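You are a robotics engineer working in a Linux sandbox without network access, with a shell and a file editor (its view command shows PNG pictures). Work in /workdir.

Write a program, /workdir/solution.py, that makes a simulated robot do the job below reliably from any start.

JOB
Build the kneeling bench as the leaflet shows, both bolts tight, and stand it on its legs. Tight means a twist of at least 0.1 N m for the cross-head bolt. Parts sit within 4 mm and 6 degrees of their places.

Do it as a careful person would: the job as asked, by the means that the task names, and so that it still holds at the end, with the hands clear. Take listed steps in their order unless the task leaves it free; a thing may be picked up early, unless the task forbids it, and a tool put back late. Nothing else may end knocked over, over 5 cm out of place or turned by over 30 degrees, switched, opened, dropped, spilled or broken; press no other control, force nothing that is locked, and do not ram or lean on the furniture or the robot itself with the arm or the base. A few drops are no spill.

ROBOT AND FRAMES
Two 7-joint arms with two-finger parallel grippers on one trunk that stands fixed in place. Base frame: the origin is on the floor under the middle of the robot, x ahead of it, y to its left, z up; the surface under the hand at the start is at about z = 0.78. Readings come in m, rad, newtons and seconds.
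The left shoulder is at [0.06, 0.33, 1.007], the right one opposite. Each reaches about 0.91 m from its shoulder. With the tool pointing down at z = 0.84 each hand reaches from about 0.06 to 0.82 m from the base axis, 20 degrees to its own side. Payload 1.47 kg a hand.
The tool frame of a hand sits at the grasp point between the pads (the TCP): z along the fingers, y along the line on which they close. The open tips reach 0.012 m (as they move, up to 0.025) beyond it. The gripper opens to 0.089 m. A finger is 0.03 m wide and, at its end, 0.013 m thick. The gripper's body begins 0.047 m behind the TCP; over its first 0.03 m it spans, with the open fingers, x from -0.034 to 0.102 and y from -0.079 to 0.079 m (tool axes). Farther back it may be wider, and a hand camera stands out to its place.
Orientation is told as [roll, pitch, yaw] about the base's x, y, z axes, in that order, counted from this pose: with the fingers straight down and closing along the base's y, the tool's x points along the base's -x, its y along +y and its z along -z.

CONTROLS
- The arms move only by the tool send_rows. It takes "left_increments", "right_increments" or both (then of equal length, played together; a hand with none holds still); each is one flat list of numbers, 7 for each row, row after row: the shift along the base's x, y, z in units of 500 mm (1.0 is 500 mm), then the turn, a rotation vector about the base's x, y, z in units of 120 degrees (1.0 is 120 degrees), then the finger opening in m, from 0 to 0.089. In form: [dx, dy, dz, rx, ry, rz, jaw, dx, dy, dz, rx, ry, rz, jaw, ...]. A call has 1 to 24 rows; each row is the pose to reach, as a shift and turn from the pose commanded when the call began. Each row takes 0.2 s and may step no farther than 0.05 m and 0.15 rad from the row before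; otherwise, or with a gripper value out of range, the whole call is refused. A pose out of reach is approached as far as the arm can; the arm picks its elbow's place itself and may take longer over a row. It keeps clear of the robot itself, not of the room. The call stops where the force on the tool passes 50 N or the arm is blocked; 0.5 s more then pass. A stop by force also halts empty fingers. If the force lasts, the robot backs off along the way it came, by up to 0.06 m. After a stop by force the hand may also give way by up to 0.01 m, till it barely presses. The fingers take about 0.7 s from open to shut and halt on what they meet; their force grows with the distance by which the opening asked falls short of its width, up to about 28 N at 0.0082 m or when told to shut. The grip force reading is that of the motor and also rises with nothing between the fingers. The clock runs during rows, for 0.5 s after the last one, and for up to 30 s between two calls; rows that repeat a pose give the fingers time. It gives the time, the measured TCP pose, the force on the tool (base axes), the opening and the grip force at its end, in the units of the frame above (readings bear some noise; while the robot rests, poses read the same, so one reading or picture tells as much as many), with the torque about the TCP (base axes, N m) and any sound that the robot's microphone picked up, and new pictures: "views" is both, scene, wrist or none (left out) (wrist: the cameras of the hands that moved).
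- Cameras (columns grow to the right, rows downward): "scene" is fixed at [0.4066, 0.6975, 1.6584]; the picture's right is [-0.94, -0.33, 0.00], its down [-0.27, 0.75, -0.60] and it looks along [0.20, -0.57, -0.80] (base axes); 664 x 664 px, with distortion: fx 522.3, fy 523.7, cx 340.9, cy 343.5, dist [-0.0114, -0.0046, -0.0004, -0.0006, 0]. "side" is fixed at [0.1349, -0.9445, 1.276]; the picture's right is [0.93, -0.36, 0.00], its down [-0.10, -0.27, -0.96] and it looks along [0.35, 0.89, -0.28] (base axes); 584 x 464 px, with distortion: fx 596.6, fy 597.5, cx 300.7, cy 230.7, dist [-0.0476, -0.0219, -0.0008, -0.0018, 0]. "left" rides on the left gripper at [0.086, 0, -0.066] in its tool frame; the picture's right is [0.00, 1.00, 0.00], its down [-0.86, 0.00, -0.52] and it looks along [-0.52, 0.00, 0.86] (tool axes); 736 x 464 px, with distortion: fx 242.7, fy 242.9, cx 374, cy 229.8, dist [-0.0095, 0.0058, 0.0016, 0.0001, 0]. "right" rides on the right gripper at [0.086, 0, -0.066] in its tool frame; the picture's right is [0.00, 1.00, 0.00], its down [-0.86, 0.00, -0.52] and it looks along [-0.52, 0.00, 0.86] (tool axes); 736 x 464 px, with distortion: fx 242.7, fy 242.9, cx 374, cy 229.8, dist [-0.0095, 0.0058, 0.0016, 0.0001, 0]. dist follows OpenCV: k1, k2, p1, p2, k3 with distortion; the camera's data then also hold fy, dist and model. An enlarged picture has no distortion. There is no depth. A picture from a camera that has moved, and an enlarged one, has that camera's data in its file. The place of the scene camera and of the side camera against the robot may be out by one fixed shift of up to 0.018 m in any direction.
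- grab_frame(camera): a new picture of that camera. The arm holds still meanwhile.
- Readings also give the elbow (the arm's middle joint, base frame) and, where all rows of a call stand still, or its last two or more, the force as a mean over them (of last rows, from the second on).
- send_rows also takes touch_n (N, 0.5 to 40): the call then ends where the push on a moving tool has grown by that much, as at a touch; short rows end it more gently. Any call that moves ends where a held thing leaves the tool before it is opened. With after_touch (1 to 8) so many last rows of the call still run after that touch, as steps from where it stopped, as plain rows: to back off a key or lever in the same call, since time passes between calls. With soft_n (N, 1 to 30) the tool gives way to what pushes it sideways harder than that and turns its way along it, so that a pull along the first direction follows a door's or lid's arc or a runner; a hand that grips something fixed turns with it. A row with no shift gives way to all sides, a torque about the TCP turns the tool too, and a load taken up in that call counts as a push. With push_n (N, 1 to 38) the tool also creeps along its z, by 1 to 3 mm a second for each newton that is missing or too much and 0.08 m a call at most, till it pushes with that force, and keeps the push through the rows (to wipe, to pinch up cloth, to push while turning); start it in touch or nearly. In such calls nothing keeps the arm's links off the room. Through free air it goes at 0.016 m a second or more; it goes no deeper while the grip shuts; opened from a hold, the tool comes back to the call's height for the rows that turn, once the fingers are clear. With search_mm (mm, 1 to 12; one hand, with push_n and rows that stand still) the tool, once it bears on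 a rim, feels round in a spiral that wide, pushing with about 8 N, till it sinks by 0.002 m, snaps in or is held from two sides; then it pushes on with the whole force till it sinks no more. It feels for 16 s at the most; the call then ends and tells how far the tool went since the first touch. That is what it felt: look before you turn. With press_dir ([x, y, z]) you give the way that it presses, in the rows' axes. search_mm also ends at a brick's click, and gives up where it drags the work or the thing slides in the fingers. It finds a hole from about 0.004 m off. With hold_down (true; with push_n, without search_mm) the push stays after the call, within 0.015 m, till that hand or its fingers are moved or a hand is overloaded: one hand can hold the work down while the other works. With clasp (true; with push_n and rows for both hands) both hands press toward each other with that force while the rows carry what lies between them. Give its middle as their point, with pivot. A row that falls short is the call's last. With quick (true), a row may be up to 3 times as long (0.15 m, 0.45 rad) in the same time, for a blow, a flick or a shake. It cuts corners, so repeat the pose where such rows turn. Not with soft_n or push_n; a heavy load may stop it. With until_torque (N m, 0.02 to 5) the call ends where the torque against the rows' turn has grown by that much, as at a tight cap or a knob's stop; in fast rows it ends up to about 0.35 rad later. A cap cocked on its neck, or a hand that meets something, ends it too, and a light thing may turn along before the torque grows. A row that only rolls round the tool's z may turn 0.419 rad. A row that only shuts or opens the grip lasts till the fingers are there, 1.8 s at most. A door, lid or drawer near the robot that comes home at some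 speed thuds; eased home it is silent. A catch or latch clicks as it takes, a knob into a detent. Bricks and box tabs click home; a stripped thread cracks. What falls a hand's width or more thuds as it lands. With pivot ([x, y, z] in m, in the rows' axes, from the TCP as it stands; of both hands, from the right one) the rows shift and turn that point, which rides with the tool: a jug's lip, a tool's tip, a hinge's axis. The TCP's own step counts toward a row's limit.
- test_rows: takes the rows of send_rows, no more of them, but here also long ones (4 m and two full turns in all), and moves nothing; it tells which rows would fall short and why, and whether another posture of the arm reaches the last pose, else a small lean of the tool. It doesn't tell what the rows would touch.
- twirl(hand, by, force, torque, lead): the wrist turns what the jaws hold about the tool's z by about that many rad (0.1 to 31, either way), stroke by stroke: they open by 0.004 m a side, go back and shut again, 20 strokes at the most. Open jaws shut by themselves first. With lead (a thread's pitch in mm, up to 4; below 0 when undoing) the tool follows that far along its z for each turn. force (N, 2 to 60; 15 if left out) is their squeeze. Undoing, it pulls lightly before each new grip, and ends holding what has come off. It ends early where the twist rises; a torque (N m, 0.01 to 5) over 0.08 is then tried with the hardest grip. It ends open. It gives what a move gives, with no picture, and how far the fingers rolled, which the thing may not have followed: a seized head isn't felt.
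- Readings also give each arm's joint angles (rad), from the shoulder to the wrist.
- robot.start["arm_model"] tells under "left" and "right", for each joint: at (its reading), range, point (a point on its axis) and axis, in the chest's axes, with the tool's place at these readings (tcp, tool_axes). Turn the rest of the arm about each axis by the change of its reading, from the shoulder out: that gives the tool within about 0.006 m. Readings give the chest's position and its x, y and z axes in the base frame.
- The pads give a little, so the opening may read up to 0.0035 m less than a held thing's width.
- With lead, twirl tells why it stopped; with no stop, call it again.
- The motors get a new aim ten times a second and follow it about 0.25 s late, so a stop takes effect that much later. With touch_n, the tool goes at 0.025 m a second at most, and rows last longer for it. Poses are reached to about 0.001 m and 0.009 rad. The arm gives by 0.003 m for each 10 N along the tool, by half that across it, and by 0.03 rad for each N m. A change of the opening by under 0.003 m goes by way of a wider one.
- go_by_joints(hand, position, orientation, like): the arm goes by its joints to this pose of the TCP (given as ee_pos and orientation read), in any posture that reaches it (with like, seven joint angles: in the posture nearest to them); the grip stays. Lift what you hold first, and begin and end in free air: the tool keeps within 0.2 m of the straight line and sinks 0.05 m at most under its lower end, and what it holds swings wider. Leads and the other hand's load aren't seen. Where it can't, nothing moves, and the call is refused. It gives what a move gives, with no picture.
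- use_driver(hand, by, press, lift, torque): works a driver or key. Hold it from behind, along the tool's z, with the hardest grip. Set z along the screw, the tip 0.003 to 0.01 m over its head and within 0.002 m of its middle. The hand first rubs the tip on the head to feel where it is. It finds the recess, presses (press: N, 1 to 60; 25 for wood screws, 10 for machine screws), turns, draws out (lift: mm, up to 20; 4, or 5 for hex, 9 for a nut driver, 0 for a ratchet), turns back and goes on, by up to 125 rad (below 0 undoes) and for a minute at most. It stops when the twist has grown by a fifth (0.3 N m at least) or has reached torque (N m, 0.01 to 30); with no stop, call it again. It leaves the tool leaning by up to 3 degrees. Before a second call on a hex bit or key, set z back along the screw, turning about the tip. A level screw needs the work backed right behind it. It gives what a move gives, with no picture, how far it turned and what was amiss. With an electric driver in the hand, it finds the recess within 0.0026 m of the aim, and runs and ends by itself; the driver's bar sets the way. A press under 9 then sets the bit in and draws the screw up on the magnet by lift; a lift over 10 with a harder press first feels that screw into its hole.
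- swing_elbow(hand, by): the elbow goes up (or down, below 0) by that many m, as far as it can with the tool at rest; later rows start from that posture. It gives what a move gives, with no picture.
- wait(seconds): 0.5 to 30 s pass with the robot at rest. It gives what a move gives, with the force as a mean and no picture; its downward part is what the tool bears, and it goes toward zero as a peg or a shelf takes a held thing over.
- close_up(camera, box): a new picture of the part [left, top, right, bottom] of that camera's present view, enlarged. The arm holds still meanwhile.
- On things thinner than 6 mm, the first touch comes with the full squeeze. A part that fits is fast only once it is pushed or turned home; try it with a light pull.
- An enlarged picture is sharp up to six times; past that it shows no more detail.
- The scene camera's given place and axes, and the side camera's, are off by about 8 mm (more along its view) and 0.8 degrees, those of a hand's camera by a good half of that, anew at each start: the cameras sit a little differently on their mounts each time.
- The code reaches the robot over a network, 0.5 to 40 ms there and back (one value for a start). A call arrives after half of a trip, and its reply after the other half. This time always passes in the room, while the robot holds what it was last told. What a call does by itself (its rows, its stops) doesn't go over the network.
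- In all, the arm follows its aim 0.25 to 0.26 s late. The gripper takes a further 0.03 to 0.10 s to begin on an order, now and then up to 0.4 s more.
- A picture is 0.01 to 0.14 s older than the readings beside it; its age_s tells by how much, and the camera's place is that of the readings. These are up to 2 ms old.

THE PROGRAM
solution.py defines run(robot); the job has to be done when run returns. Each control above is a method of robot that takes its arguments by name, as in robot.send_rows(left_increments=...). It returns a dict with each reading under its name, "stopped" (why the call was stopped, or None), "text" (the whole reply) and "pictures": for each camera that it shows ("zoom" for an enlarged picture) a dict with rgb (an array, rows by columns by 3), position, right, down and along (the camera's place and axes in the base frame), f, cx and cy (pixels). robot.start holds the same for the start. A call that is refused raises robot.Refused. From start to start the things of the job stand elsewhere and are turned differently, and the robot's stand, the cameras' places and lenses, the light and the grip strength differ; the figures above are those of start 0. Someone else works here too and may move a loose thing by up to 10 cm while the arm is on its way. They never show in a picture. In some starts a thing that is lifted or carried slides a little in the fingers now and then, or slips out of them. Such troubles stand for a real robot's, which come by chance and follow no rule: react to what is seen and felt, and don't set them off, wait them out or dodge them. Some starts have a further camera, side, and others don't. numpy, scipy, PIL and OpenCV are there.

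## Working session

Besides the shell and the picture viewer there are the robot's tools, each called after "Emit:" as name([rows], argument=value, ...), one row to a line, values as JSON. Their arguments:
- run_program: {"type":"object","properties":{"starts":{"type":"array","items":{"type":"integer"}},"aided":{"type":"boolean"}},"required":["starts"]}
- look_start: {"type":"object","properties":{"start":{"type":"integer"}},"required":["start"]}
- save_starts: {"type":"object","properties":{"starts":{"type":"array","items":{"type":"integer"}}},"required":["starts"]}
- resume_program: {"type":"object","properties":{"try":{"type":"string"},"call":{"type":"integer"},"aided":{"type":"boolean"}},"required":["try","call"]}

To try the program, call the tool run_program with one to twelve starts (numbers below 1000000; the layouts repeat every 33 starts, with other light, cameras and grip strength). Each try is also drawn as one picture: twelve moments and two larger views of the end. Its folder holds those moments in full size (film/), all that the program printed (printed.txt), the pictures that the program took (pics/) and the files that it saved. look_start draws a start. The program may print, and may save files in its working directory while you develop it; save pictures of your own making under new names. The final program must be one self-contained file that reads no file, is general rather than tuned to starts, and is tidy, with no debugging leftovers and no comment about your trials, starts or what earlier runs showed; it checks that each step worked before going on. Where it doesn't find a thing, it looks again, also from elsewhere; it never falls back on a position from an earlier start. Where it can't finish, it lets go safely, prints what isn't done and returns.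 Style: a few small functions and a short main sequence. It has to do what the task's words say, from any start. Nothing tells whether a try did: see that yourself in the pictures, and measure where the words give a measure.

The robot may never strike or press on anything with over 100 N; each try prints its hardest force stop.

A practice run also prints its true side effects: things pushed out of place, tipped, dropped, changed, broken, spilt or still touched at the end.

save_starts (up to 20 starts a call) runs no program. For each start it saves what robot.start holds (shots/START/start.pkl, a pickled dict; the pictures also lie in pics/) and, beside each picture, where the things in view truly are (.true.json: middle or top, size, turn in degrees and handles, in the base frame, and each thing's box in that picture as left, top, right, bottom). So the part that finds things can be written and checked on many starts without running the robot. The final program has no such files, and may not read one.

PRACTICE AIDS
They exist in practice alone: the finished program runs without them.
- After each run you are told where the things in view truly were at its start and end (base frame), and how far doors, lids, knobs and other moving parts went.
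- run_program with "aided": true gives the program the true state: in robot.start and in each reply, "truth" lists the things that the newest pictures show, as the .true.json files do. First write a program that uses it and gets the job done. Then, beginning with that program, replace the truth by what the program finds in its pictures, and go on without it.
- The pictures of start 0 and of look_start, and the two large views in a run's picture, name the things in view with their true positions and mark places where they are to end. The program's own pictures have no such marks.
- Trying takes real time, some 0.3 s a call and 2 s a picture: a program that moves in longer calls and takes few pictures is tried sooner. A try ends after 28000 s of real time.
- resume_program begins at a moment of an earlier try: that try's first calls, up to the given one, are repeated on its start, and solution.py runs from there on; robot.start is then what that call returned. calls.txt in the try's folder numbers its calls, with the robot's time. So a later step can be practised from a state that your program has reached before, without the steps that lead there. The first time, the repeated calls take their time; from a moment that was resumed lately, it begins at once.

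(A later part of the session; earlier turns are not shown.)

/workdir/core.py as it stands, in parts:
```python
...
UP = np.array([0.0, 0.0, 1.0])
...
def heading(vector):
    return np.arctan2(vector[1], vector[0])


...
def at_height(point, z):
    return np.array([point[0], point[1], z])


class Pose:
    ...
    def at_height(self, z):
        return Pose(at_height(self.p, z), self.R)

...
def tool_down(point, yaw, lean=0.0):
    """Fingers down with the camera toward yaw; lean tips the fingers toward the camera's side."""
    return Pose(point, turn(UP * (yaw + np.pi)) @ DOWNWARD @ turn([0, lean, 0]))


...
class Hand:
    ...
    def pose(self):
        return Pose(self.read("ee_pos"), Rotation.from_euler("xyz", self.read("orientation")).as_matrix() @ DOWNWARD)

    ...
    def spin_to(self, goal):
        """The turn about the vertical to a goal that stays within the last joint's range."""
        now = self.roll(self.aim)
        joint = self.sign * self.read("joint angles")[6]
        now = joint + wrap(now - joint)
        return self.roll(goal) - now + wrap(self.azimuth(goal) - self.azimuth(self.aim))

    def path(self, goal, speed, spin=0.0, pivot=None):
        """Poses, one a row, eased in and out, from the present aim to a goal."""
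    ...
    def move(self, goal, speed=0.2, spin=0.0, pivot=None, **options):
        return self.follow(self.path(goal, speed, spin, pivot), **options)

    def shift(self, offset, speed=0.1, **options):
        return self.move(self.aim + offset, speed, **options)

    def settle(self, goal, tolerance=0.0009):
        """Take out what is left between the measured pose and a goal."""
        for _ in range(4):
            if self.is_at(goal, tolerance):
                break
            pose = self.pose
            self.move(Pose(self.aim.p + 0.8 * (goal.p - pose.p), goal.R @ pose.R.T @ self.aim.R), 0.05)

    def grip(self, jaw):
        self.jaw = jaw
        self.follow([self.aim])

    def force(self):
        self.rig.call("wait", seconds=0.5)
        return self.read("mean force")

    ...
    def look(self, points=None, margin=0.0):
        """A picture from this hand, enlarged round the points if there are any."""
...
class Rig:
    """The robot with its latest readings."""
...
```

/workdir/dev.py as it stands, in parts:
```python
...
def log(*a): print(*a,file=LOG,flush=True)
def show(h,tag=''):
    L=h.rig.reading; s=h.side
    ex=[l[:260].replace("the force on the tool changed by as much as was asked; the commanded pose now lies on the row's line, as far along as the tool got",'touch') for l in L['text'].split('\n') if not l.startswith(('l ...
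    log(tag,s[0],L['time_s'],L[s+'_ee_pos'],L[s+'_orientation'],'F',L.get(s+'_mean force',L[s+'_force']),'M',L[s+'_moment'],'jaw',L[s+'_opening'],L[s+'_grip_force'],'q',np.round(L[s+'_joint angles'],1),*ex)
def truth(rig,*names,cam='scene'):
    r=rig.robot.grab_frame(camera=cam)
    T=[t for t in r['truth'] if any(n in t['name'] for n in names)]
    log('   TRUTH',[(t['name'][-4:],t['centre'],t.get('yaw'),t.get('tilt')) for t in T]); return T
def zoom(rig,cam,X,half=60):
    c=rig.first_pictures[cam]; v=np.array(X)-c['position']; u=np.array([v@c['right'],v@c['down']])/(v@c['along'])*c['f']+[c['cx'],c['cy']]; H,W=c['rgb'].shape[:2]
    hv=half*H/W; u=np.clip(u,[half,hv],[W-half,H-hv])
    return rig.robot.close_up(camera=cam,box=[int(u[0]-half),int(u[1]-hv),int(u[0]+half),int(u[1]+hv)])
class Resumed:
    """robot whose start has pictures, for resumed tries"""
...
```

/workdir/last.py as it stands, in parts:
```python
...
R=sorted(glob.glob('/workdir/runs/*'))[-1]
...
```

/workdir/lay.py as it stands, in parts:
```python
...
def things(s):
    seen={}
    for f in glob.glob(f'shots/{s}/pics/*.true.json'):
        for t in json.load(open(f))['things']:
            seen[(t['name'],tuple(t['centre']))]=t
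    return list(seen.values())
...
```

```bash
cd /workdir && cat solution.py && cat dev.py mont.py last.py lay.py
```

```text
import sys; sys.path.insert(0,'/workdir')
from core import *
from dev import *
def calibrate(h,seat):
    obs=[]
    for roll,z in ((-2.0,1.08),(-.7,1.02),(.7,1.08),(2.0,1.0))[::h.sign]:
        c=seat.p; yaw=heading(c-h.shoulder)+roll
        g=tool_down(at_height(c,z),yaw); g=g+(-.03*g.x)
        h.move(g,spin=h.spin_to(g)); show(h,'cal')
        v=h.look(seat@INSERTS,.03)
        for k in (0,1):
            X,m=find_insert(v,seat@INSERTS[k],.015); obs.append((v,k,v.pixels(X))); log('   ',X,m)
    def res(x):
        s=flat([x[6],x[7],SEAT_TOP+x[9]],x[8]); out=[]
        for v,k,uv in obs: v.adjust(x[:6]); out+=list((v.pixels(s@INSERTS[k])-uv)/v.f*1000)
        return np.r_[out,x[9]/.002*.3,x[:3]/.004*.3,x[3:6]/.008*.3]
    r=least_squares(res,np.r_[np.zeros(6),seat.p[:2],heading(seat.x),0],x_scale=.001); x=r.x
    log('CAL',x,r.fun.round(2),np.median(h.shifts,0),np.std(h.shifts,0)); h.fix=x[:6]
    return flat([x[6],x[7],SEAT_TOP],x[8])
def park(h):
    g=tool_down([.3,h.sign*.55,1.15],h.sign*1.0); h.move(h.aim.at_height(1.12)); h.move(g,spin=h.spin_to(g)); show(h,'park')
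def run(robot):
    rig=Rig(robot); L,R=rig.hands['left'],rig.hands['right']
    T=robot.start['truth']; get=lambda n:[t for t in T if t['name']==n]
    t=get('bench seat')[0]; seat=flat(at_height(t['centre'],SEAT_TOP),np.radians(t['yaw']%180))
    park(L); s1=calibrate(R,seat); park(R); seat=calibrate(L,seat)
    legs=sorted(get('bench leg'),key=lambda t:-t['centre'][1])
    for k,t in enumerate(legs):
        c=np.array(t['centre']); yaw=np.radians((t['yaw']+180)%180-90)+(np.pi if k else 0)
        g=tool_down(at_height(c,.93),yaw); L.jaw=.04
        L.move(L.aim.at_height(1.06)); L.move(g.at_height(1.04),spin=L.spin_to(g)); L.move(g,.1); L.settle(g); L.grip(0); show(L,'leg')
        held=L.pose.inv@flat(at_height(c,.794),yaw)
        L.shift(UP*.03,.05); L.look()
        goal=flat(seat@[.16*(1-2*k),0,.004],heading(-seat.y))@held.inv
        L.move(goal.at_height(1.0),.15,spin=L.spin_to(goal)); L.look(); L.move(goal,.08); L.settle(goal); show(L,'hover'); L.look()
        L.shift(-UP*.02,.02,touch_n=8); show(L,'touch'); log('depth',(L.pose@held).p[2]-SEAT_TOP)
        L.grip(.04); L.shift(UP*.12); truth(rig,'bench')
    pickle.dump((L.fix,R.fix,seat),open('state.pkl','wb'))
import pickle,time,glob,sys,os
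import numpy as np
LOG=open('log.txt','w') if '/runs/' in os.getcwd() else sys.stdout
np.set_printoptions(precision=4,suppress=True,linewidth=200)
def log(*a): print(*a,file=LOG,flush=True)
def show(h,tag=''):
    L=h.rig.reading; s=h.side
    ex=[l[:260].replace("the force on the tool changed by as much as was asked; the commanded pose now lies on the row's line, as far along as the tool got",'touch') for l in L['text'].split('\n') if not l.startswith(('left_','right_','chest','time_s','left joints','right joints'))]
    log(tag,s[0],L['time_s'],L[s+'_ee_pos'],L[s+'_orientation'],'F',L.get(s+'_mean force',L[s+'_force']),'M',L[s+'_moment'],'jaw',L[s+'_opening'],L[s+'_grip_force'],'q',np.round(L[s+'_joint angles'],1),*ex)
def truth(rig,*names,cam='scene'):
    r=rig.robot.grab_frame(camera=cam)
    T=[t for t in r['truth'] if any(n in t['name'] for n in names)]
    log('   TRUTH',[(t['name'][-4:],t['centre'],t.get('yaw'),t.get('tilt')) for t in T]); return T
def zoom(rig,cam,X,half=60):
    c=rig.first_pictures[cam]; v=np.array(X)-c['position']; u=np.array([v@c['right'],v@c['down']])/(v@c['along'])*c['f']+[c['cx'],c['cy']]; H,W=c['rgb'].shape[:2]
    hv=half*H/W; u=np.clip(u,[half,hv],[W-half,H-hv])
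    return rig.robot.close_up(camera=cam,box=[int(u[0]-half),int(u[1]-hv),int(u[0]+half),int(u[1]+hv)])
class Resumed:
    """robot whose start has pictures, for resumed tries"""
    def __init__(s,robot):
        s._r=robot; s.start=dict(robot.start)
        if 'left_ee_pos' not in s.start: s.start=dict(robot.wait(seconds=.5))
        s.start['pictures']=dict(s.start.get('pictures',{}))
        for c in ('left','right','scene','side'):
            if c not in s.start['pictures']:
                try: s.start['pictures'][c]=robot.grab_frame(camera=c)['pictures'][c]
                except robot.Refused: pass
    def __getattr__(s,n): return getattr(s._r,n)
import sys,glob,cv2,numpy as np
def mont(files,out='/workdir/pics/m.png',cols=3,w=600):
    ims=[]
    for f in files:
        im=cv2.imread(f) if isinstance(f,str) else f
        s=min(w/im.shape[1], w*464/736/im.shape[0]) if im.shape[1]>1.3*im.shape[0] else w/im.shape[1]
        im=cv2.resize(im,None,fx=s,fy=s,interpolation=cv2.INTER_AREA)
        if isinstance(f,str): cv2.putText(im,f.split('/')[-1][:-4],(4,16),0,.5,(0,255,255),1)
        ims.append(im)
    H=max(i.shape[0] for i in ims); rows=-(-len(ims)//cols)
    M=np.zeros((H*rows,w*cols,3),np.uint8)
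    for k,i in enumerate(ims): M[k//cols*H:k//cols*H+i.shape[0],k%cols*w:k%cols*w+min(w,i.shape[1])]=i[:,:w]
    cv2.imwrite(out,M)
if __name__=='__main__':
    run=sorted(glob.glob(f'/workdir/runs/{sys.argv[1]}*'))[-1]
    fs=[sorted(glob.glob(f'{run}/pics/{int(n):03d}_*.png'))[0] for n in sys.argv[4:]]
    mont(fs,cols=int(sys.argv[2]),w=int(sys.argv[3]))
import sys,glob,mont
R=sorted(glob.glob('/workdir/runs/*'))[-1]
n=int(sys.argv[1]) if len(sys.argv)>1 else 0
print(R); t=open(R+'/printed.txt').read()
print(t[:max(0,len(t)-1900)] if n==0 else '')
fs=[f for f in sorted(glob.glob(R+'/pics/*.png')) if '/000_' not in f]
if len(sys.argv)>2: fs=eval('fs'+sys.argv[2])
if fs: mont.mont(fs,cols=4 if len(fs)>6 else 3,w=420 if len(fs)>6 else 500)
import json,glob,sys,pickle
import numpy as np, cv2
def things(s):
    seen={}
    for f in glob.glob(f'shots/{s}/pics/*.true.json'):
        for t in json.load(open(f))['things']:
            seen[(t['name'],tuple(t['centre']))]=t
    return list(seen.values())
if __name__=='__main__':
    tiles=[]
    for s in range(33):
        T=things(s)
        if not T: continue
        st=pickle.load(open(f'shots/{s}/start.pkl','rb'))
        im=np.full((330,450,3),255,np.uint8)
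        P=lambda x,y:(int(270-y*330),int(325-x*330))
        for sy in (.33,-.33): cv2.circle(im,P(.06,sy),10,(0,0,0),2)
        for h in('left','right'): cv2.circle(im,P(*st[h+'_ee_pos'][:2]),4,(200,0,200),1)
        for t in T:
            c=t['centre']
            if 'size' in t:
                a=np.radians(t['yaw']); R=np.array([[np.cos(a),-np.sin(a)],[np.sin(a),np.cos(a)]])
                pts=[P(*(np.array(c[:2])+R@(np.array(t['size'][:2])/2*k))) for k in([1,1],[1,-1],[-1,-1],[-1,1])]
                col=(0,0,255) if 'electric' in t['name'] else (0,160,200) if 'screwdriver' in t['name'] else (255,0,0) if 'bolt' in t['name'] else (0,60,120)
                cv2.polylines(im,[np.array(pts)],True,col,1)
            elif 'mat' in t['name']: cv2.circle(im,P(*c[:2]),18,(0,160,0),1)
        cv2.putText(im,str(s)+(' side' if 'side' in st['pictures'] else ''),(5,20),0,.6,(0,0,0),1)
        cv2.rectangle(im,(0,0),(449,329),(128,128,128))
        tiles.append(im)
        seat=[t for t in T if t['name']=='bench seat'][0]
        print(s, 'seat',seat['centre'][:2],seat['yaw'],'L',st['left_ee_pos'],'R',st['right_ee_pos'],'way',[t['now'] for t in T if 'way' in t['name']], [ (t['centre'],t['yaw']) for t in T if 'leaf' in t['name']])
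    while len(tiles)%4: tiles.append(tiles[0]*0)
    cv2.imwrite('pics/lay.png',np.vstack([np.hstack(tiles[i:i+4]) for i in range(0,len(tiles),4)]))
```

View /workdir/start0/pics/000_scene.png

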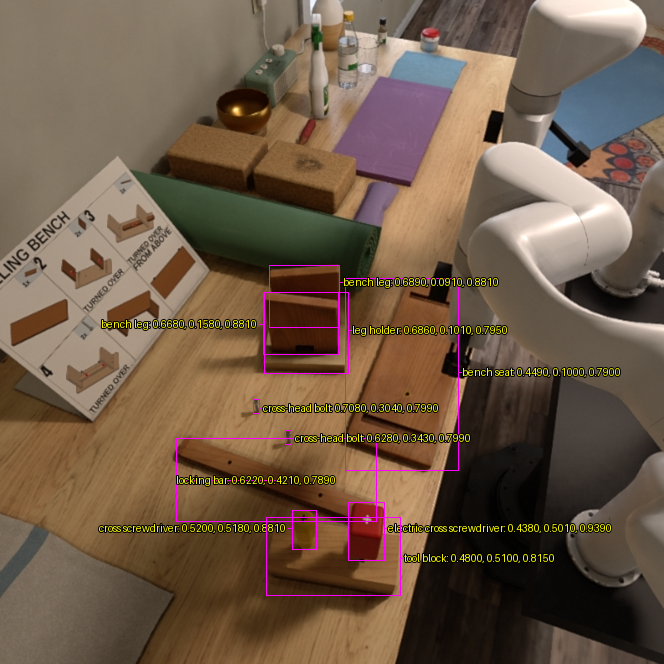

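```bash
cd /workdir && python lay.py > /dev/null; ls pics runs; cat runs/008_start6/calls.txt | tail -8; python - <<'E'
from lay import things
for t in things(6): print(t)
E
```

```text
pics:
lay.png
m.png
m0.png
m12.png
m18.png
m6.png

runs:
002_start0
003_start0
004_start0
005_start0
006_start0
007_start0
007_start1
007_start14
007_start15
007_start2
007_start5
007_start6
007_start8
008_start6
51 85.0 s grab_frame
52 86.7 s send_rows
53 87.5 s send_rows
54 87.5 s grab_frame
55 89.6 s send_rows
56 91.4 s send_rows
57 93.8 s send_rows
58 93.8 s grab_frame
{'name': 'bench seat', 'centre': [0.366, 0.062, 0.79], 'size': [0.42, 0.16, 0.02], 'yaw': -93.0, 'tilt': 0, 'foot_top_z': [0.78, 0.8], 'box': [63, 58, 392, 194]}
{'name': 'bench leg', 'centre': [0.576, 0.197, 0.881], 'size': [0.018, 0.13, 0.174], 'yaw': -85.0, 'tilt': 0, 'foot_top_z': [0.794, 0.968], 'box': [317, 224, 353, 355]}
{'name': 'bench leg', 'centre': [0.582, 0.127, 0.881], 'size': [0.018, 0.13, 0.174], 'yaw': 95.0, 'tilt': 0, 'foot_top_z': [0.794, 0.968], 'box': [261, 227, 318, 347]}
{'name': 'locking bar', 'centre': [0.634, 0.339, 0.789], 'size': [0.366, 0.036, 0.018], 'yaw': 1.0, 'tilt': 0, 'foot_top_z': [0.78, 0.798], 'box': [403, 186, 434, 330]}
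{'name': 'cross-head bolt', 'centre': [0.508, 0.0, 0.799], 'size': [0.011, 0.011, 0.039], 'yaw': 33.0, 'tilt': 0, 'foot_top_z': [0.78, 0.818], 'box': [222, 214, 237, 228]}
{'name': 'cross-head bolt', 'centre': [0.651, 0.294, 0.799], 'size': [0.011, 0.011, 0.039], 'yaw': 29.0, 'tilt': 0, 'foot_top_z': [0.78, 0.818], 'box': [391, 274, 397, 290]}
{'name': 'electric cross screwdriver', 'centre': [0.36, 0.415, 0.939], 'size': [0.042, 0.042, 0.134], 'yaw': 1.0, 'tilt': 0, 'foot_top_z': [0.872, 1.006], 'box': [500, 128, 634, 206]}
{'name': 'cross screwdriver', 'centre': [0.443, 0.417, 0.881], 'size': [0.032, 0.028, 0.19], 'yaw': 1.0, 'tilt': 1, 'foot_top_z': [0.786, 0.976], 'box': [483, 196, 548, 257]}
{'name': 'way bar (green end pushed in: it drives in; red: o', 'centre': [0.36, 0.411, 0.888], 'moves': 'slides', 'axis': [0.01, -1.0, -0.01], 'now': 0.005, 'shut_open': [-0.005, 0.005], 'box': [487, 141, 505, 150]}
{'name': 'electric cross screwdriver shaft', 'centre': [0.359, 0.416, 0.835], 'moves': 'turns', 'axis': [0.0, -0.01, 1.0], 'pivot': [0.359, 0.416, 0.786], 'now': 0.0, 'shut_open': [0.0, 360.0], 'box': [498, 135, 504, 141]}
{'name': 'tool block', 'centre': [0.402, 0.417, 0.815], 'size': [0.19, 0.07, 0.07], 'yaw': 1.0, 'tilt': 0, 'foot_top_z': [0.78, 0.85], 'box': [446, 90, 544, 231]}
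{'name': 'leg holder', 'centre': [0.581, 0.137, 0.795], 'size': [0.19, 0.16, 0.03], 'yaw': -85.0, 'tilt': 0, 'foot_top_z': [0.78, 0.81], 'box': [248, 209, 367, 288]}
```

View /workdir/pics/lay.png

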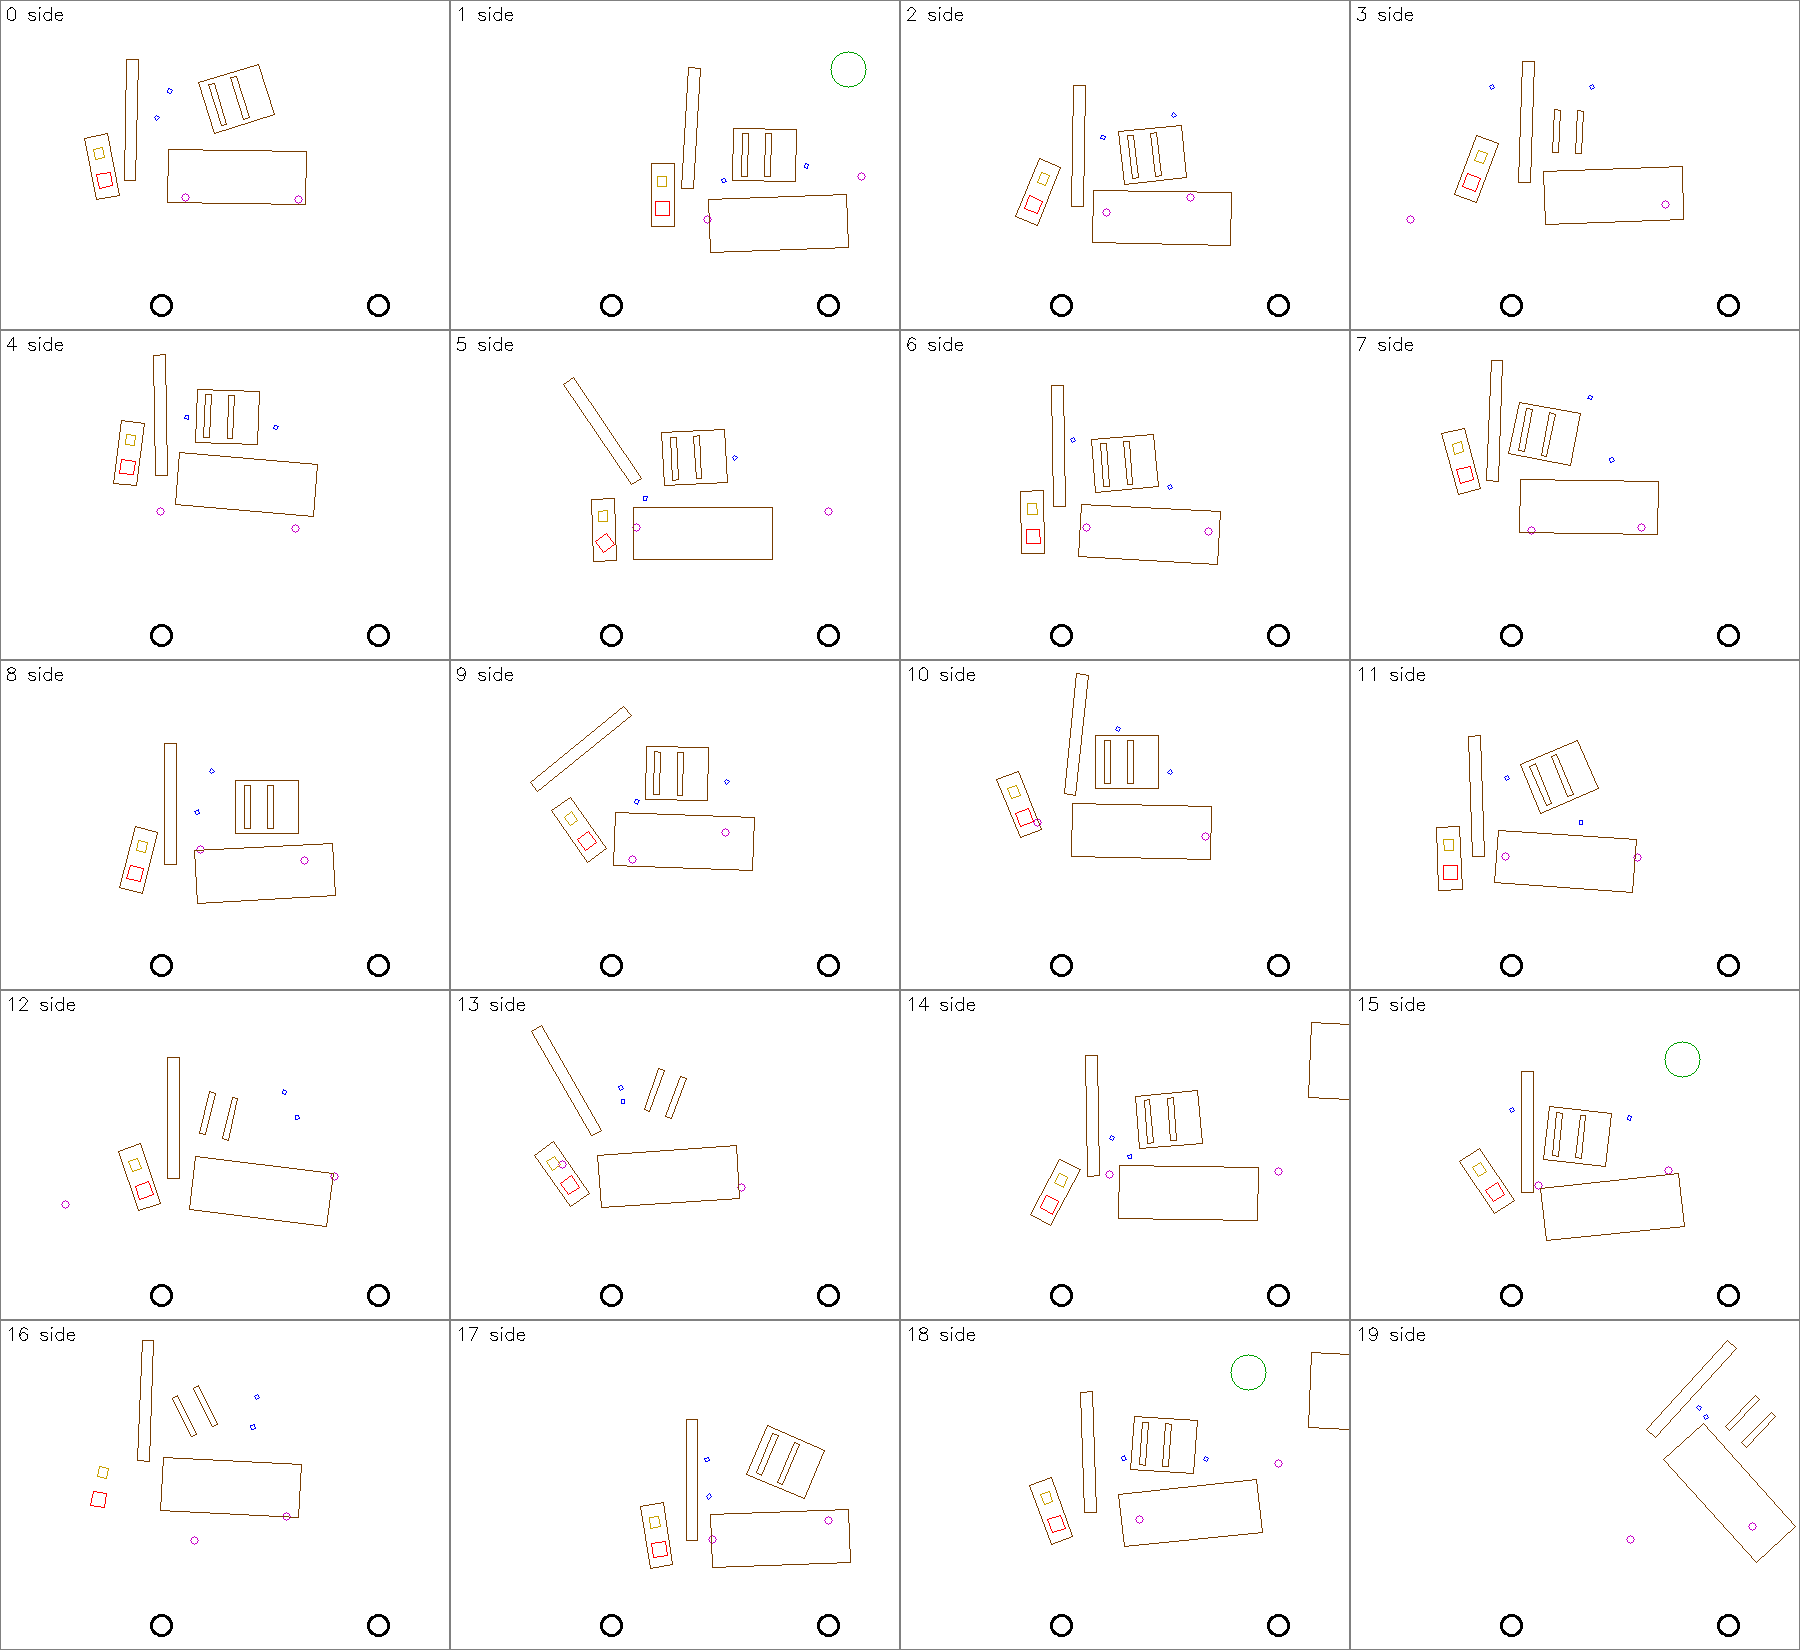

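```bash
cd /workdir && cp solution.py exp_legs.py && cat > solution.py <<'E'
import sys; sys.path.insert(0,'/workdir')
from core import *
from dev import *
def park(h):
    g=tool_down([.3,h.sign*.55,1.15],h.sign*1.0); h.move(h.aim.at_height(1.12)); h.move(g,spin=h.spin_to(g)); show(h,'park')
def go(h,g,z=1.05):
    h.move(h.aim.at_height(max(z,h.aim.p[2]))); h.move(g.at_height(z),spin=h.spin_to(g)); h.move(g+UP*.02,.15); h.move(g,.05); h.settle(g)
def tpose(rig,name):
    t=[t for t in truth(rig,'bench','bar') if name in t['name']][0]; return t
def run(robot):
    rig=Rig(Resumed(robot)); L,R=rig.hands['left'],rig.hands['right']
    L.fix,R.fix,seat=pickle.load(open('/workdir/runs/008_start6/state.pkl','rb'))
    ax=seat.x; yaw=heading(-ax)
    L.jaw=.055; go(L,tool_down([.634,.339,.808],np.radians(1))); L.look(); L.grip(0); show(L,'bar'); L.look()
    L.shift(UP*.02,.05); log(L.force()); L.move(L.aim.at_height(1.01),.15)
    g=tool_down(seat@[0,.04,.031],yaw+np.pi/4)
    L.move(g.at_height(1.01),.15,spin=L.spin_to(g)); L.look(); L.move(g,.1); L.shift(-UP*.01,.02,touch_n=4); show(L,'laid'); L.grip(.055); park(L)
    tpose(rig,'bar')
    g=tool_down(seat@[0,.04,.028],yaw+np.pi/4); R.jaw=.055; go(R,g); R.look(); R.grip(0); show(R,'bar')
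    R.shift(UP*.02,.05); R.move(R.aim.at_height(1.01),.15)
    g=tool_down(seat@[-.362,0,.0285],yaw)
    R.move(g.at_height(1.01),.15,spin=R.spin_to(g)); R.move(g+UP*.01,.1); R.move(g,.05); R.settle(g); show(R,'pre'); R.look(); tpose(rig,'bar'); log(R.force())
    for k in range(4):
        R.shift(ax*.008,.02); log(k,R.force(),seat.inv@R.pose.p)
    tpose(rig,'bar'); R.look()
    for k in range(4):
        R.shift(ax*.0285,.04); log(k,R.force(),seat.inv@R.pose.p)
    tpose(rig,'bar'); R.look()
    R.grip(.055); R.shift(UP*.03); tpose(rig,'bar')
    R.shift(-ax*.15); R.shift(-UP*.03); R.grip(0)
    for k in range(3):
        R.shift(ax*.05,.05); log(k,R.force(),seat.inv@R.pose.p)
    R.grip(.055); R.shift(UP*.03); tpose(rig,'bar')
    g=tool_down(seat@[0,0,.0285],yaw); go(R,g); R.look(); R.grip(0)
    for k in range(7):
        R.shift(ax*.01,.02); log(k,R.force(),seat.inv@R.pose.p)
    R.look(); R.grip(.055); R.shift(UP*.05); R.look(); tpose(rig,'bar')
E
```

```text
(no output)
```

Emit:
resume_program(try="runs/008_start6", call=58, aided=true)

```text
start 6: the program ran to its end; ended at 226 s after 102 calls; force stops 4, the hardest at 61 N; side effects: none; picture: runs/009_start6/film.png
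truly, at the start (base frame, m): bench seat middle [0.366, 0.062, 0.79], turned -93.0 degrees; bench leg middle [0.576, 0.197, 0.881], turned -85.0 degrees; bench leg middle [0.582, 0.127, 0.881], turned 95.0 degrees; locking bar middle [0.634, 0.339, 0.789], turned 1.0 degrees; cross-head bolt middle [0.508, 0.0, 0.799], turned 33.0 degrees; cross-head bolt middle [0.651, 0.294, 0.799], turned 29.0 degrees; electric cross screwdriver middle [0.36, 0.415, 0.939], turned 1.0 degrees; cross screwdriver middle [0.443, 0.417, 0.881], turned 1.0 degrees; way bar (green end pushed in: it drives in; red: o middle [0.36, 0.411, 0.888], slid to 0.005 (shut -0.005, open 0.005); electric cross screwdriver shaft middle [0.359, 0.416, 0.835], turned to 0.0 degrees (shut 0.0, open 360.0); tool block middle [0.402, 0.417, 0.815], turned 1.0 degrees; leg holder middle [0.581, 0.137, 0.795], turned -85.0 degrees
truly, at the end (base frame, m): bench seat middle [0.377, 0.212, 0.79], turned -93.0 degrees; bench leg middle [0.384, 0.372, 0.875], turned -93.0 degrees; bench leg middle [0.369, 0.051, 0.875], turned -93.0 degrees; locking bar middle [0.352, -0.157, 0.799], turned -96.0 degrees; cross-head bolt middle [0.508, 0.0, 0.799], turned 33.0 degrees; cross-head bolt middle [0.662, 0.275, 0.784], turned 29.0 degrees; leg holder middle [0.581, 0.137, 0.795], turned -85.0 degrees; electric cross screwdriver middle [0.365, 0.459, 0.939], turned -2.0 degrees; way bar (green end pushed in: it drives in; red: o middle [0.364, 0.454, 0.888], slid to 0.005 (shut -0.005, open 0.005); cross screwdriver middle [0.446, 0.452, 0.881], turned -3.0 degrees; electric cross screwdriver shaft middle [0.363, 0.458, 0.835], turned to -0.8 degrees (shut 0.0, open 360.0); tool block middle [0.405, 0.456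, 0.815], turned -3.0 degrees; left prop table drawer middle [0.622, 0.288, 0.663], slid to 0.0 (shut 0.0, open 0.705)
truly, parts that move: way bar (green end pushed in: it drives in; red: o slides from -5 (shut) to 5 (open) mm: 5 at the start, 5 to 5 on the way, 5 at the end; electric cross screwdriver shaft turns from 0 (shut) to 360 (open) degrees: 0 at the start, -1.9 to 0 on the way, -0.8 at the end; left prop table drawer slides from 0 (shut) to 705 (open) mm: 0 at the start, 0 to 0 on the way, 0 at the end
```

```bash
cd /workdir && cat $(ls -d runs/* | tail -1)/log.txt | cut -c1-330; python last.py 1
```

```text
bar l 104.8 [0.6346, 0.339, 0.8085] [0.0, 0.005, -3.124] F [-0.3, 0.13, 1.87] M [0.07, 0.19, 0.11] jaw 0.036 27.2 q [ 0.4  0.6 -0.5  1.8  0.3  0.8 -0.2]
[ 0.11  0.01 -0.99]
laid l 118.2 [0.3257, 0.0651, 0.8286] [-0.005, 0.002, 2.297] F [-0.4, -0.1, 0.3] M [-0.12, -0.1, 0.02] jaw 0.036 27.8 q [ 0.9 -0.1 -0.1  2.6 -0.   0.6 -0. ] stopped in row 3 (left hand): touch
park l 125.8 [0.2992, 0.549, 1.1507] [0.006, 0.0, -2.14] F [-0.6, 0.7, 0.5] M [-0.01, 0.02, -0.01] jaw 0.0552 0.1 q [ 0.2 -0.6 -0.6  1.9 -0.3  1.7  0.6]
   TRUTH [('seat', [0.366, 0.062, 0.79], -93.0, 0), (' leg', [0.374, 0.222, 0.875], -93.0, 0), (' leg', [0.356, -0.097, 0.875], -93.0, 0), (' bar', [0.325, 0.066, 0.809], -48.0, 0), ('d: o', [0.36, 0.411, 0.888], None, None)]
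bar r 136.4 [0.3261, 0.0645, 0.8286] [0.0, -0.002, 2.297] F [-0.01, -0.17, 0.02] M [-0.03, 0.01, -0.01] jaw 0.036 28.2 q [ 1.   0.2 -0.1  2.2  0.   0.7  1.8]
pre r 148.7 [0.3445, -0.2995, 0.8284] [-0.002, 0.0, 1.512] F [-0.8, 0.3, 0.1] M [0.13, -0.02, 0.01] jaw 0.036 27.5 q [ 0.6 -0.4 -0.5  2.9 -0.3  0.7  2. ]
   TRUTH [('seat', [0.366, 0.062, 0.79], -93.0, 0), (' leg', [0.374, 0.222, 0.875], -93.0, 0), (' leg', [0.356, -0.097, 0.875], -93.0, 0), (' bar', [0.345, -0.298, 0.809], -93.0, 0), ('d: o', [0.36, 0.411, 0.888], None, None)]
[-0.26 -0.33 -0.48]
0 [-0.07  0.17 -0.97] [-0.3555 -0.0008  0.0286]
1 [-0.05 -3.53 -0.98] [-0.3481 -0.0007  0.0283]
2 [-0.07 -3.65 -0.99] [-0.3405 -0.0006  0.0289]
3 [-0.23 -4.12 -0.27] [-0.3328 -0.0008  0.0295]
   TRUTH [('seat', [0.367, 0.082, 0.79], -93.0, 0), (' leg', [0.376, 0.242, 0.875], -93.0, 0), (' leg', [0.358, -0.072, 0.875], -93.0, 4), (' bar', [0.347, -0.268, 0.81], -93.0, 1), ('d: o', [0.36, 0.411, 0.888], None, None)]
0 [-0.08 -3.83 -0.5 ] [-0.303  -0.0003  0.0283]
1 [-0.23 -4.02 -1.  ] [-0.2748 -0.0004  0.0289]
2 [-0.55 -6.61  0.08] [-0.248  -0.0004  0.0282]
3 [-0.87 -8.88 -0.13] [-0.2207  0.0003  0.0279]
   TRUTH [('seat', [0.372, 0.194, 0.79], -93.0, 0), (' leg', [0.382, 0.354, 0.875], -93.0, 0), (' leg', [0.363, 0.04, 0.875], -93.0, 4), (' bar', [0.352, -0.156, 0.809], -93.0, 1), ('d: o', [0.362, 0.436, 0.889], None, None)]
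   TRUTH [('seat', [0.372, 0.194, 0.79], -93.0, 0), (' leg', [0.382, 0.354, 0.875], -93.0, 0), (' leg', [0.363, 0.039, 0.875], -93.0, 3), (' bar', [0.352, -0.157, 0.8], -93.0, 4), ('d: o', [0.362, 0.436, 0.889], None, None)]
0 [0.08 0.15 0.04] [-0.3177 -0.0004  0.0284]
1 [-1.13 -5.89  9.68] [-0.2688 -0.0013  0.0308]
2 [ -1.16 -10.65  16.58] [-0.2187 -0.0016  0.034 ]
   TRUTH [('seat', [0.373, 0.195, 0.79], -93.0, 0), (' leg', [0.382, 0.354, 0.875], -93.0, 0), (' leg', [0.363, 0.035, 0.875], -93.0, 0), (' bar', [0.349, -0.157, 0.8], -95.0, 4), ('d: o', [0.362, 0.436, 0.889], None, None)]
0 [-2.15 -0.57  4.12] [ 0.0141 -0.0059  0.0508]
1 [-1.69 -0.76  4.96] [ 0.0247 -0.0055  0.0513]
2 [-2.18 -1.9   7.  ] [ 0.0349 -0.0057  0.052 ]
3 [-3.05 -6.92  8.23] [ 0.042  -0.0065  0.0527]
4 [ -4.39 -12.12  13.28] [ 0.0507 -0.0088  0.0549]
5 [ -1.74 -11.59  15.13] [ 0.0609 -0.0098  0.0567]
6 [ -1.92 -12.56  15.39] [ 0.0706 -0.0102  0.0572]
   TRUTH [('seat', [0.377, 0.212, 0.79], -93.0, 0), (' leg', [0.384, 0.372, 0.875], -93.0, 0), (' leg', [0.369, 0.052, 0.875], -93.0, 0), (' bar', [0.352, -0.157, 0.799], -96.0, 3), ('d: o', [0.364, 0.454, 0.888], None, None)]
/workdir/runs/009_start6
```

View /workdir/pics/m.png

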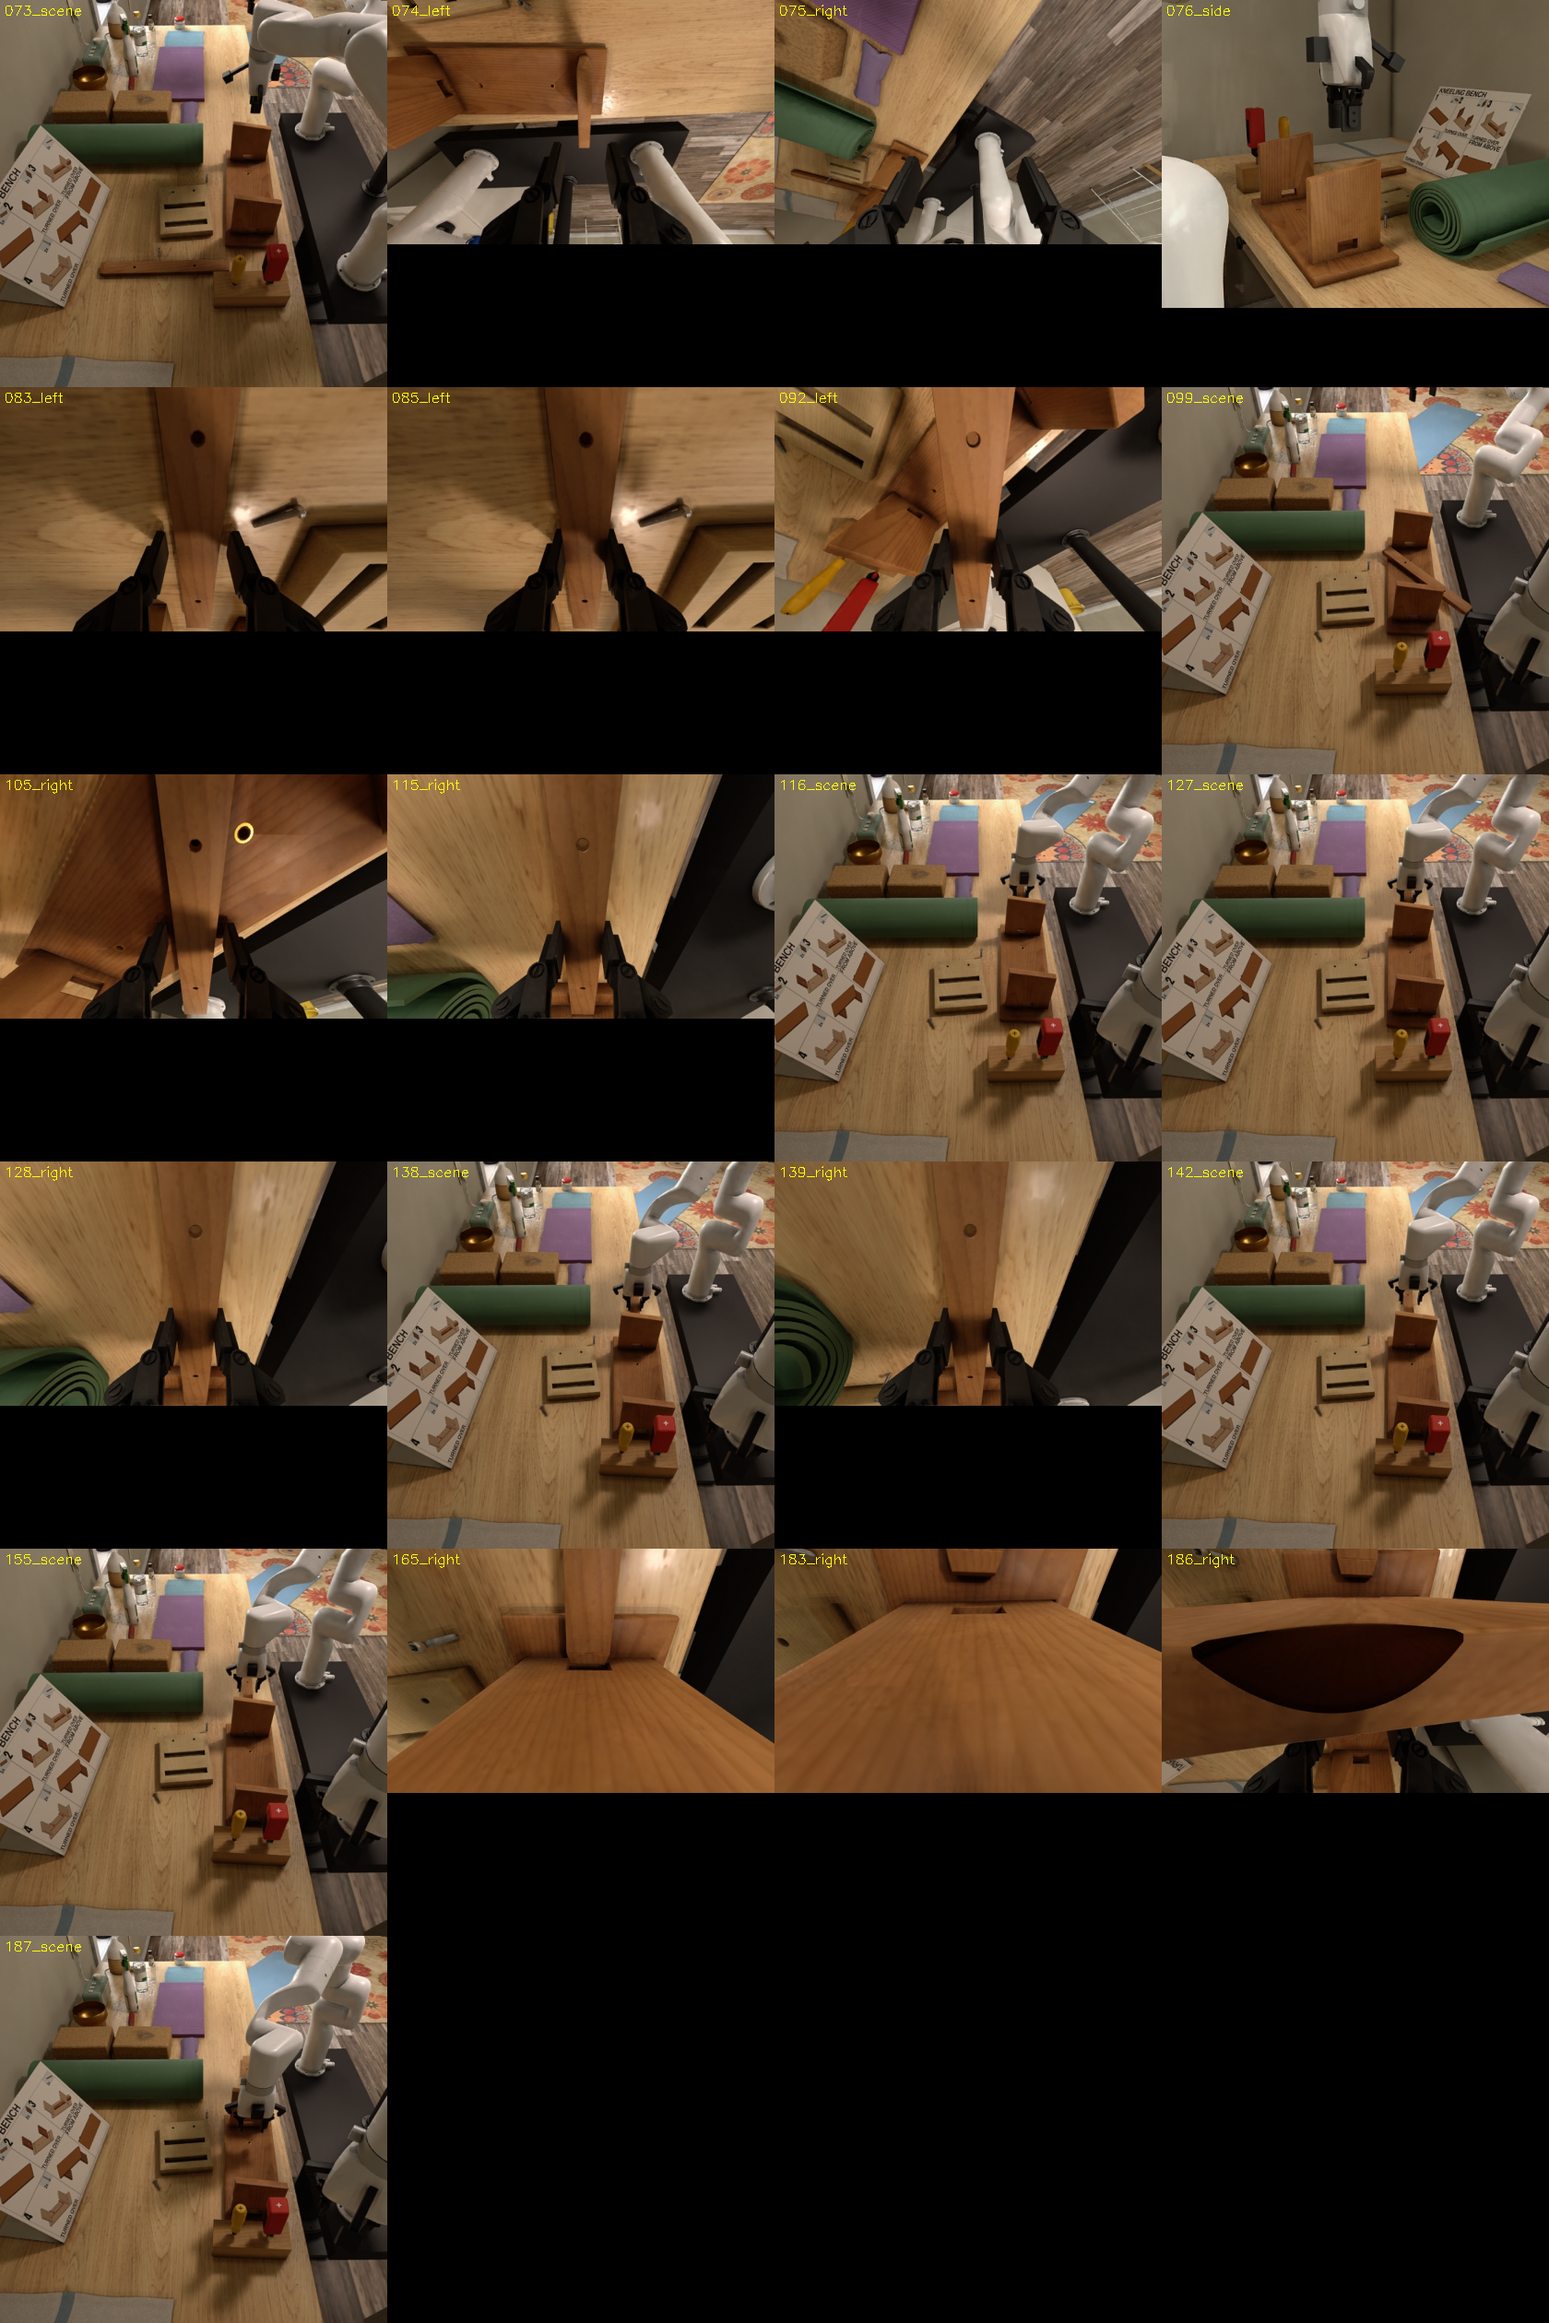

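```bash
cd /workdir && cat runs/009_start6/calls.txt | sed -n 55,110p | tr '\n' ';'; ls runs/009_start6/pics | grep png | tr '\n' ' '
```

```text
55 88.4 s send_rows;56 90.1 s send_rows;57 92.6 s send_rows;58 92.6 s grab_frame;59 92.7 s grab_frame;60 92.8 s grab_frame;61 92.8 s grab_frame;62 94.1 s send_rows;63 97.6 s send_rows;64 100.1 s send_rows;65 101.7 s send_rows;66 102.4 s send_rows;67 102.4 s grab_frame;68 104.8 s send_rows;69 104.8 s grab_frame;70 106.4 s send_rows;71 107.4 s wait;72 110.5 s send_rows;73 114.2 s send_rows;74 114.2 s grab_frame;75 117.0 s send_rows;76 118.2 s send_rows;77 119.1 s send_rows;78 121.7 s send_rows;79 125.8 s send_rows;80 125.8 s grab_frame;81 126.9 s send_rows;82 131.1 s send_rows;83 133.4 s send_rows;84 134.9 s send_rows;85 134.9 s grab_frame;86 136.4 s send_rows;87 137.9 s send_rows;88 140.1 s send_rows;89 143.6 s send_rows;90 146.3 s send_rows;91 147.2 s send_rows;92 148.0 s send_rows;93 148.7 s send_rows;94 148.7 s grab_frame;95 148.8 s grab_frame;96 149.8 s wait;97 150.8 s send_rows;98 151.8 s wait;99 152.9 s send_rows;100 153.9 s wait;101 154.9 s send_rows;102 155.9 s wait;103 156.8 s send_rows;104 157.8 s wait;105 157.9 s grab_frame;106 157.9 s grab_frame;107 159.7 s send_rows;108 160.7 s wait;109 162.4 s send_rows;110 163.4 s wait;073_scene.png 074_left.png 075_right.png 076_side.png 083_left.png 085_left.png 092_left.png 099_scene.png 105_right.png 115_right.png 116_scene.png 127_scene.png 128_right.png 138_scene.png 139_right.png 142_scene.png 155_scene.png 165_right.png 183_right.png 186_right.png 187_scene.png 
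```

```bash
cd /workdir && cat > solution.py <<'E'
import sys; sys.path.insert(0,'/workdir')
from core import *
from dev import *
def run(robot):
    rig=Rig(Resumed(robot)); L,R=rig.hands['left'],rig.hands['right']
    L.fix,R.fix,seat=pickle.load(open('/workdir/runs/008_start6/state.pkl','rb'))
    ax=seat.x; yaw=heading(-ax); R.jaw=0
    R.shift(-ax*.02,.05)
    M=seat@[-.18,0,.009]
    zoom(rig,'side',M,50); R.look(M,.03)
    V=[]
    # left camera looking from the robot's side
    for g in (tool_down(seat@[-.13,.16,.2],heading(-seat.y)-.5,0.0),):
        L.move(L.aim.at_height(1.1)); L.move(g.at_height(1.1),spin=L.spin_to(g)); show(L,'a')
        L.look(); 
    R.shift(UP*.04,.05); zoom(rig,'side',M,50);R.look(M,.03)
E
sed -i 's/^fs=\[f for.*/fs=[f for f in sorted(glob.glob(R+"\/pics\/*.png")) if "\/000_" not in f]/; s/^if fs: .*/if fs: mont.mont(fs[-8:],cols=4 if len(fs)>6 else 3 if len(fs)>4 else 2,w=380 if len(fs)>6 else 480 if len(fs)>4 else 640)/' last.py
```

```text
(no output)
```

Emit:
resume_program(try="runs/009_start6", call=96, aided=true)

```text
start 6: the program ran to its end; ended at 156 s after 13 calls; force stops 0; side effects: kb bar is still touched; picture: runs/010_start6/film.png
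truly, at the start (base frame, m): bench seat middle [0.366, 0.062, 0.79], turned -93.0 degrees; bench leg middle [0.576, 0.197, 0.881], turned -85.0 degrees; bench leg middle [0.582, 0.127, 0.881], turned 95.0 degrees; locking bar middle [0.634, 0.339, 0.789], turned 1.0 degrees; cross-head bolt middle [0.508, 0.0, 0.799], turned 33.0 degrees; cross-head bolt middle [0.651, 0.294, 0.799], turned 29.0 degrees; electric cross screwdriver middle [0.36, 0.415, 0.939], turned 1.0 degrees; cross screwdriver middle [0.443, 0.417, 0.881], turned 1.0 degrees; way bar (green end pushed in: it drives in; red: o middle [0.36, 0.411, 0.888], slid to 0.005 (shut -0.005, open 0.005); electric cross screwdriver shaft middle [0.359, 0.416, 0.835], turned to 0.0 degrees (shut 0.0, open 360.0); tool block middle [0.402, 0.417, 0.815], turned 1.0 degrees; leg holder middle [0.581, 0.137, 0.795], turned -85.0 degrees
truly, at the end (base frame, m): bench seat middle [0.366, 0.062, 0.79], turned -93.0 degrees; bench leg middle [0.374, 0.222, 0.875], turned -93.0 degrees; bench leg middle [0.356, -0.097, 0.875], turned -93.0 degrees; locking bar middle [0.344, -0.319, 0.85], turned -93.0 degrees; cross-head bolt middle [0.508, 0.0, 0.799], turned 33.0 degrees; cross-head bolt middle [0.662, 0.275, 0.784], turned 29.0 degrees; flaxseed eye pillow middle [0.576, -0.375, 0.792]; cork yoga block middle [0.77, -0.4, 0.818], turned -2.0 degrees
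truly, parts that move: way bar (green end pushed in: it drives in; red: o slides from -5 (shut) to 5 (open) mm: 5 at the start, 5 to 5 on the way, 5 at the end; electric cross screwdriver shaft turns from 0 (shut) to 360 (open) degrees: 0 at the start, 0 to 0 on the way, 0 at the end; left prop table drawer slides from 0 (shut) to 705 (open) mm: 0 at the start, 0 to 0 on the way, 0 at the end
```

```bash
cd /workdir && cat $(ls -d runs/* | tail -1)/log.txt | cut -c1-330; python last.py 1 '[-5:]'
```

```text
a l 153.6 [0.1983, -0.0557, 1.0995] [0.002, 0.002, 2.58] F [-1.5, 0.8, 0.2] M [-0.01, 0.0, 0.0] jaw 0.0553 0.1 q [ 0.7 -0.3  0.4  1.9  0.1  1.5  0.6]
/workdir/runs/010_start6
```

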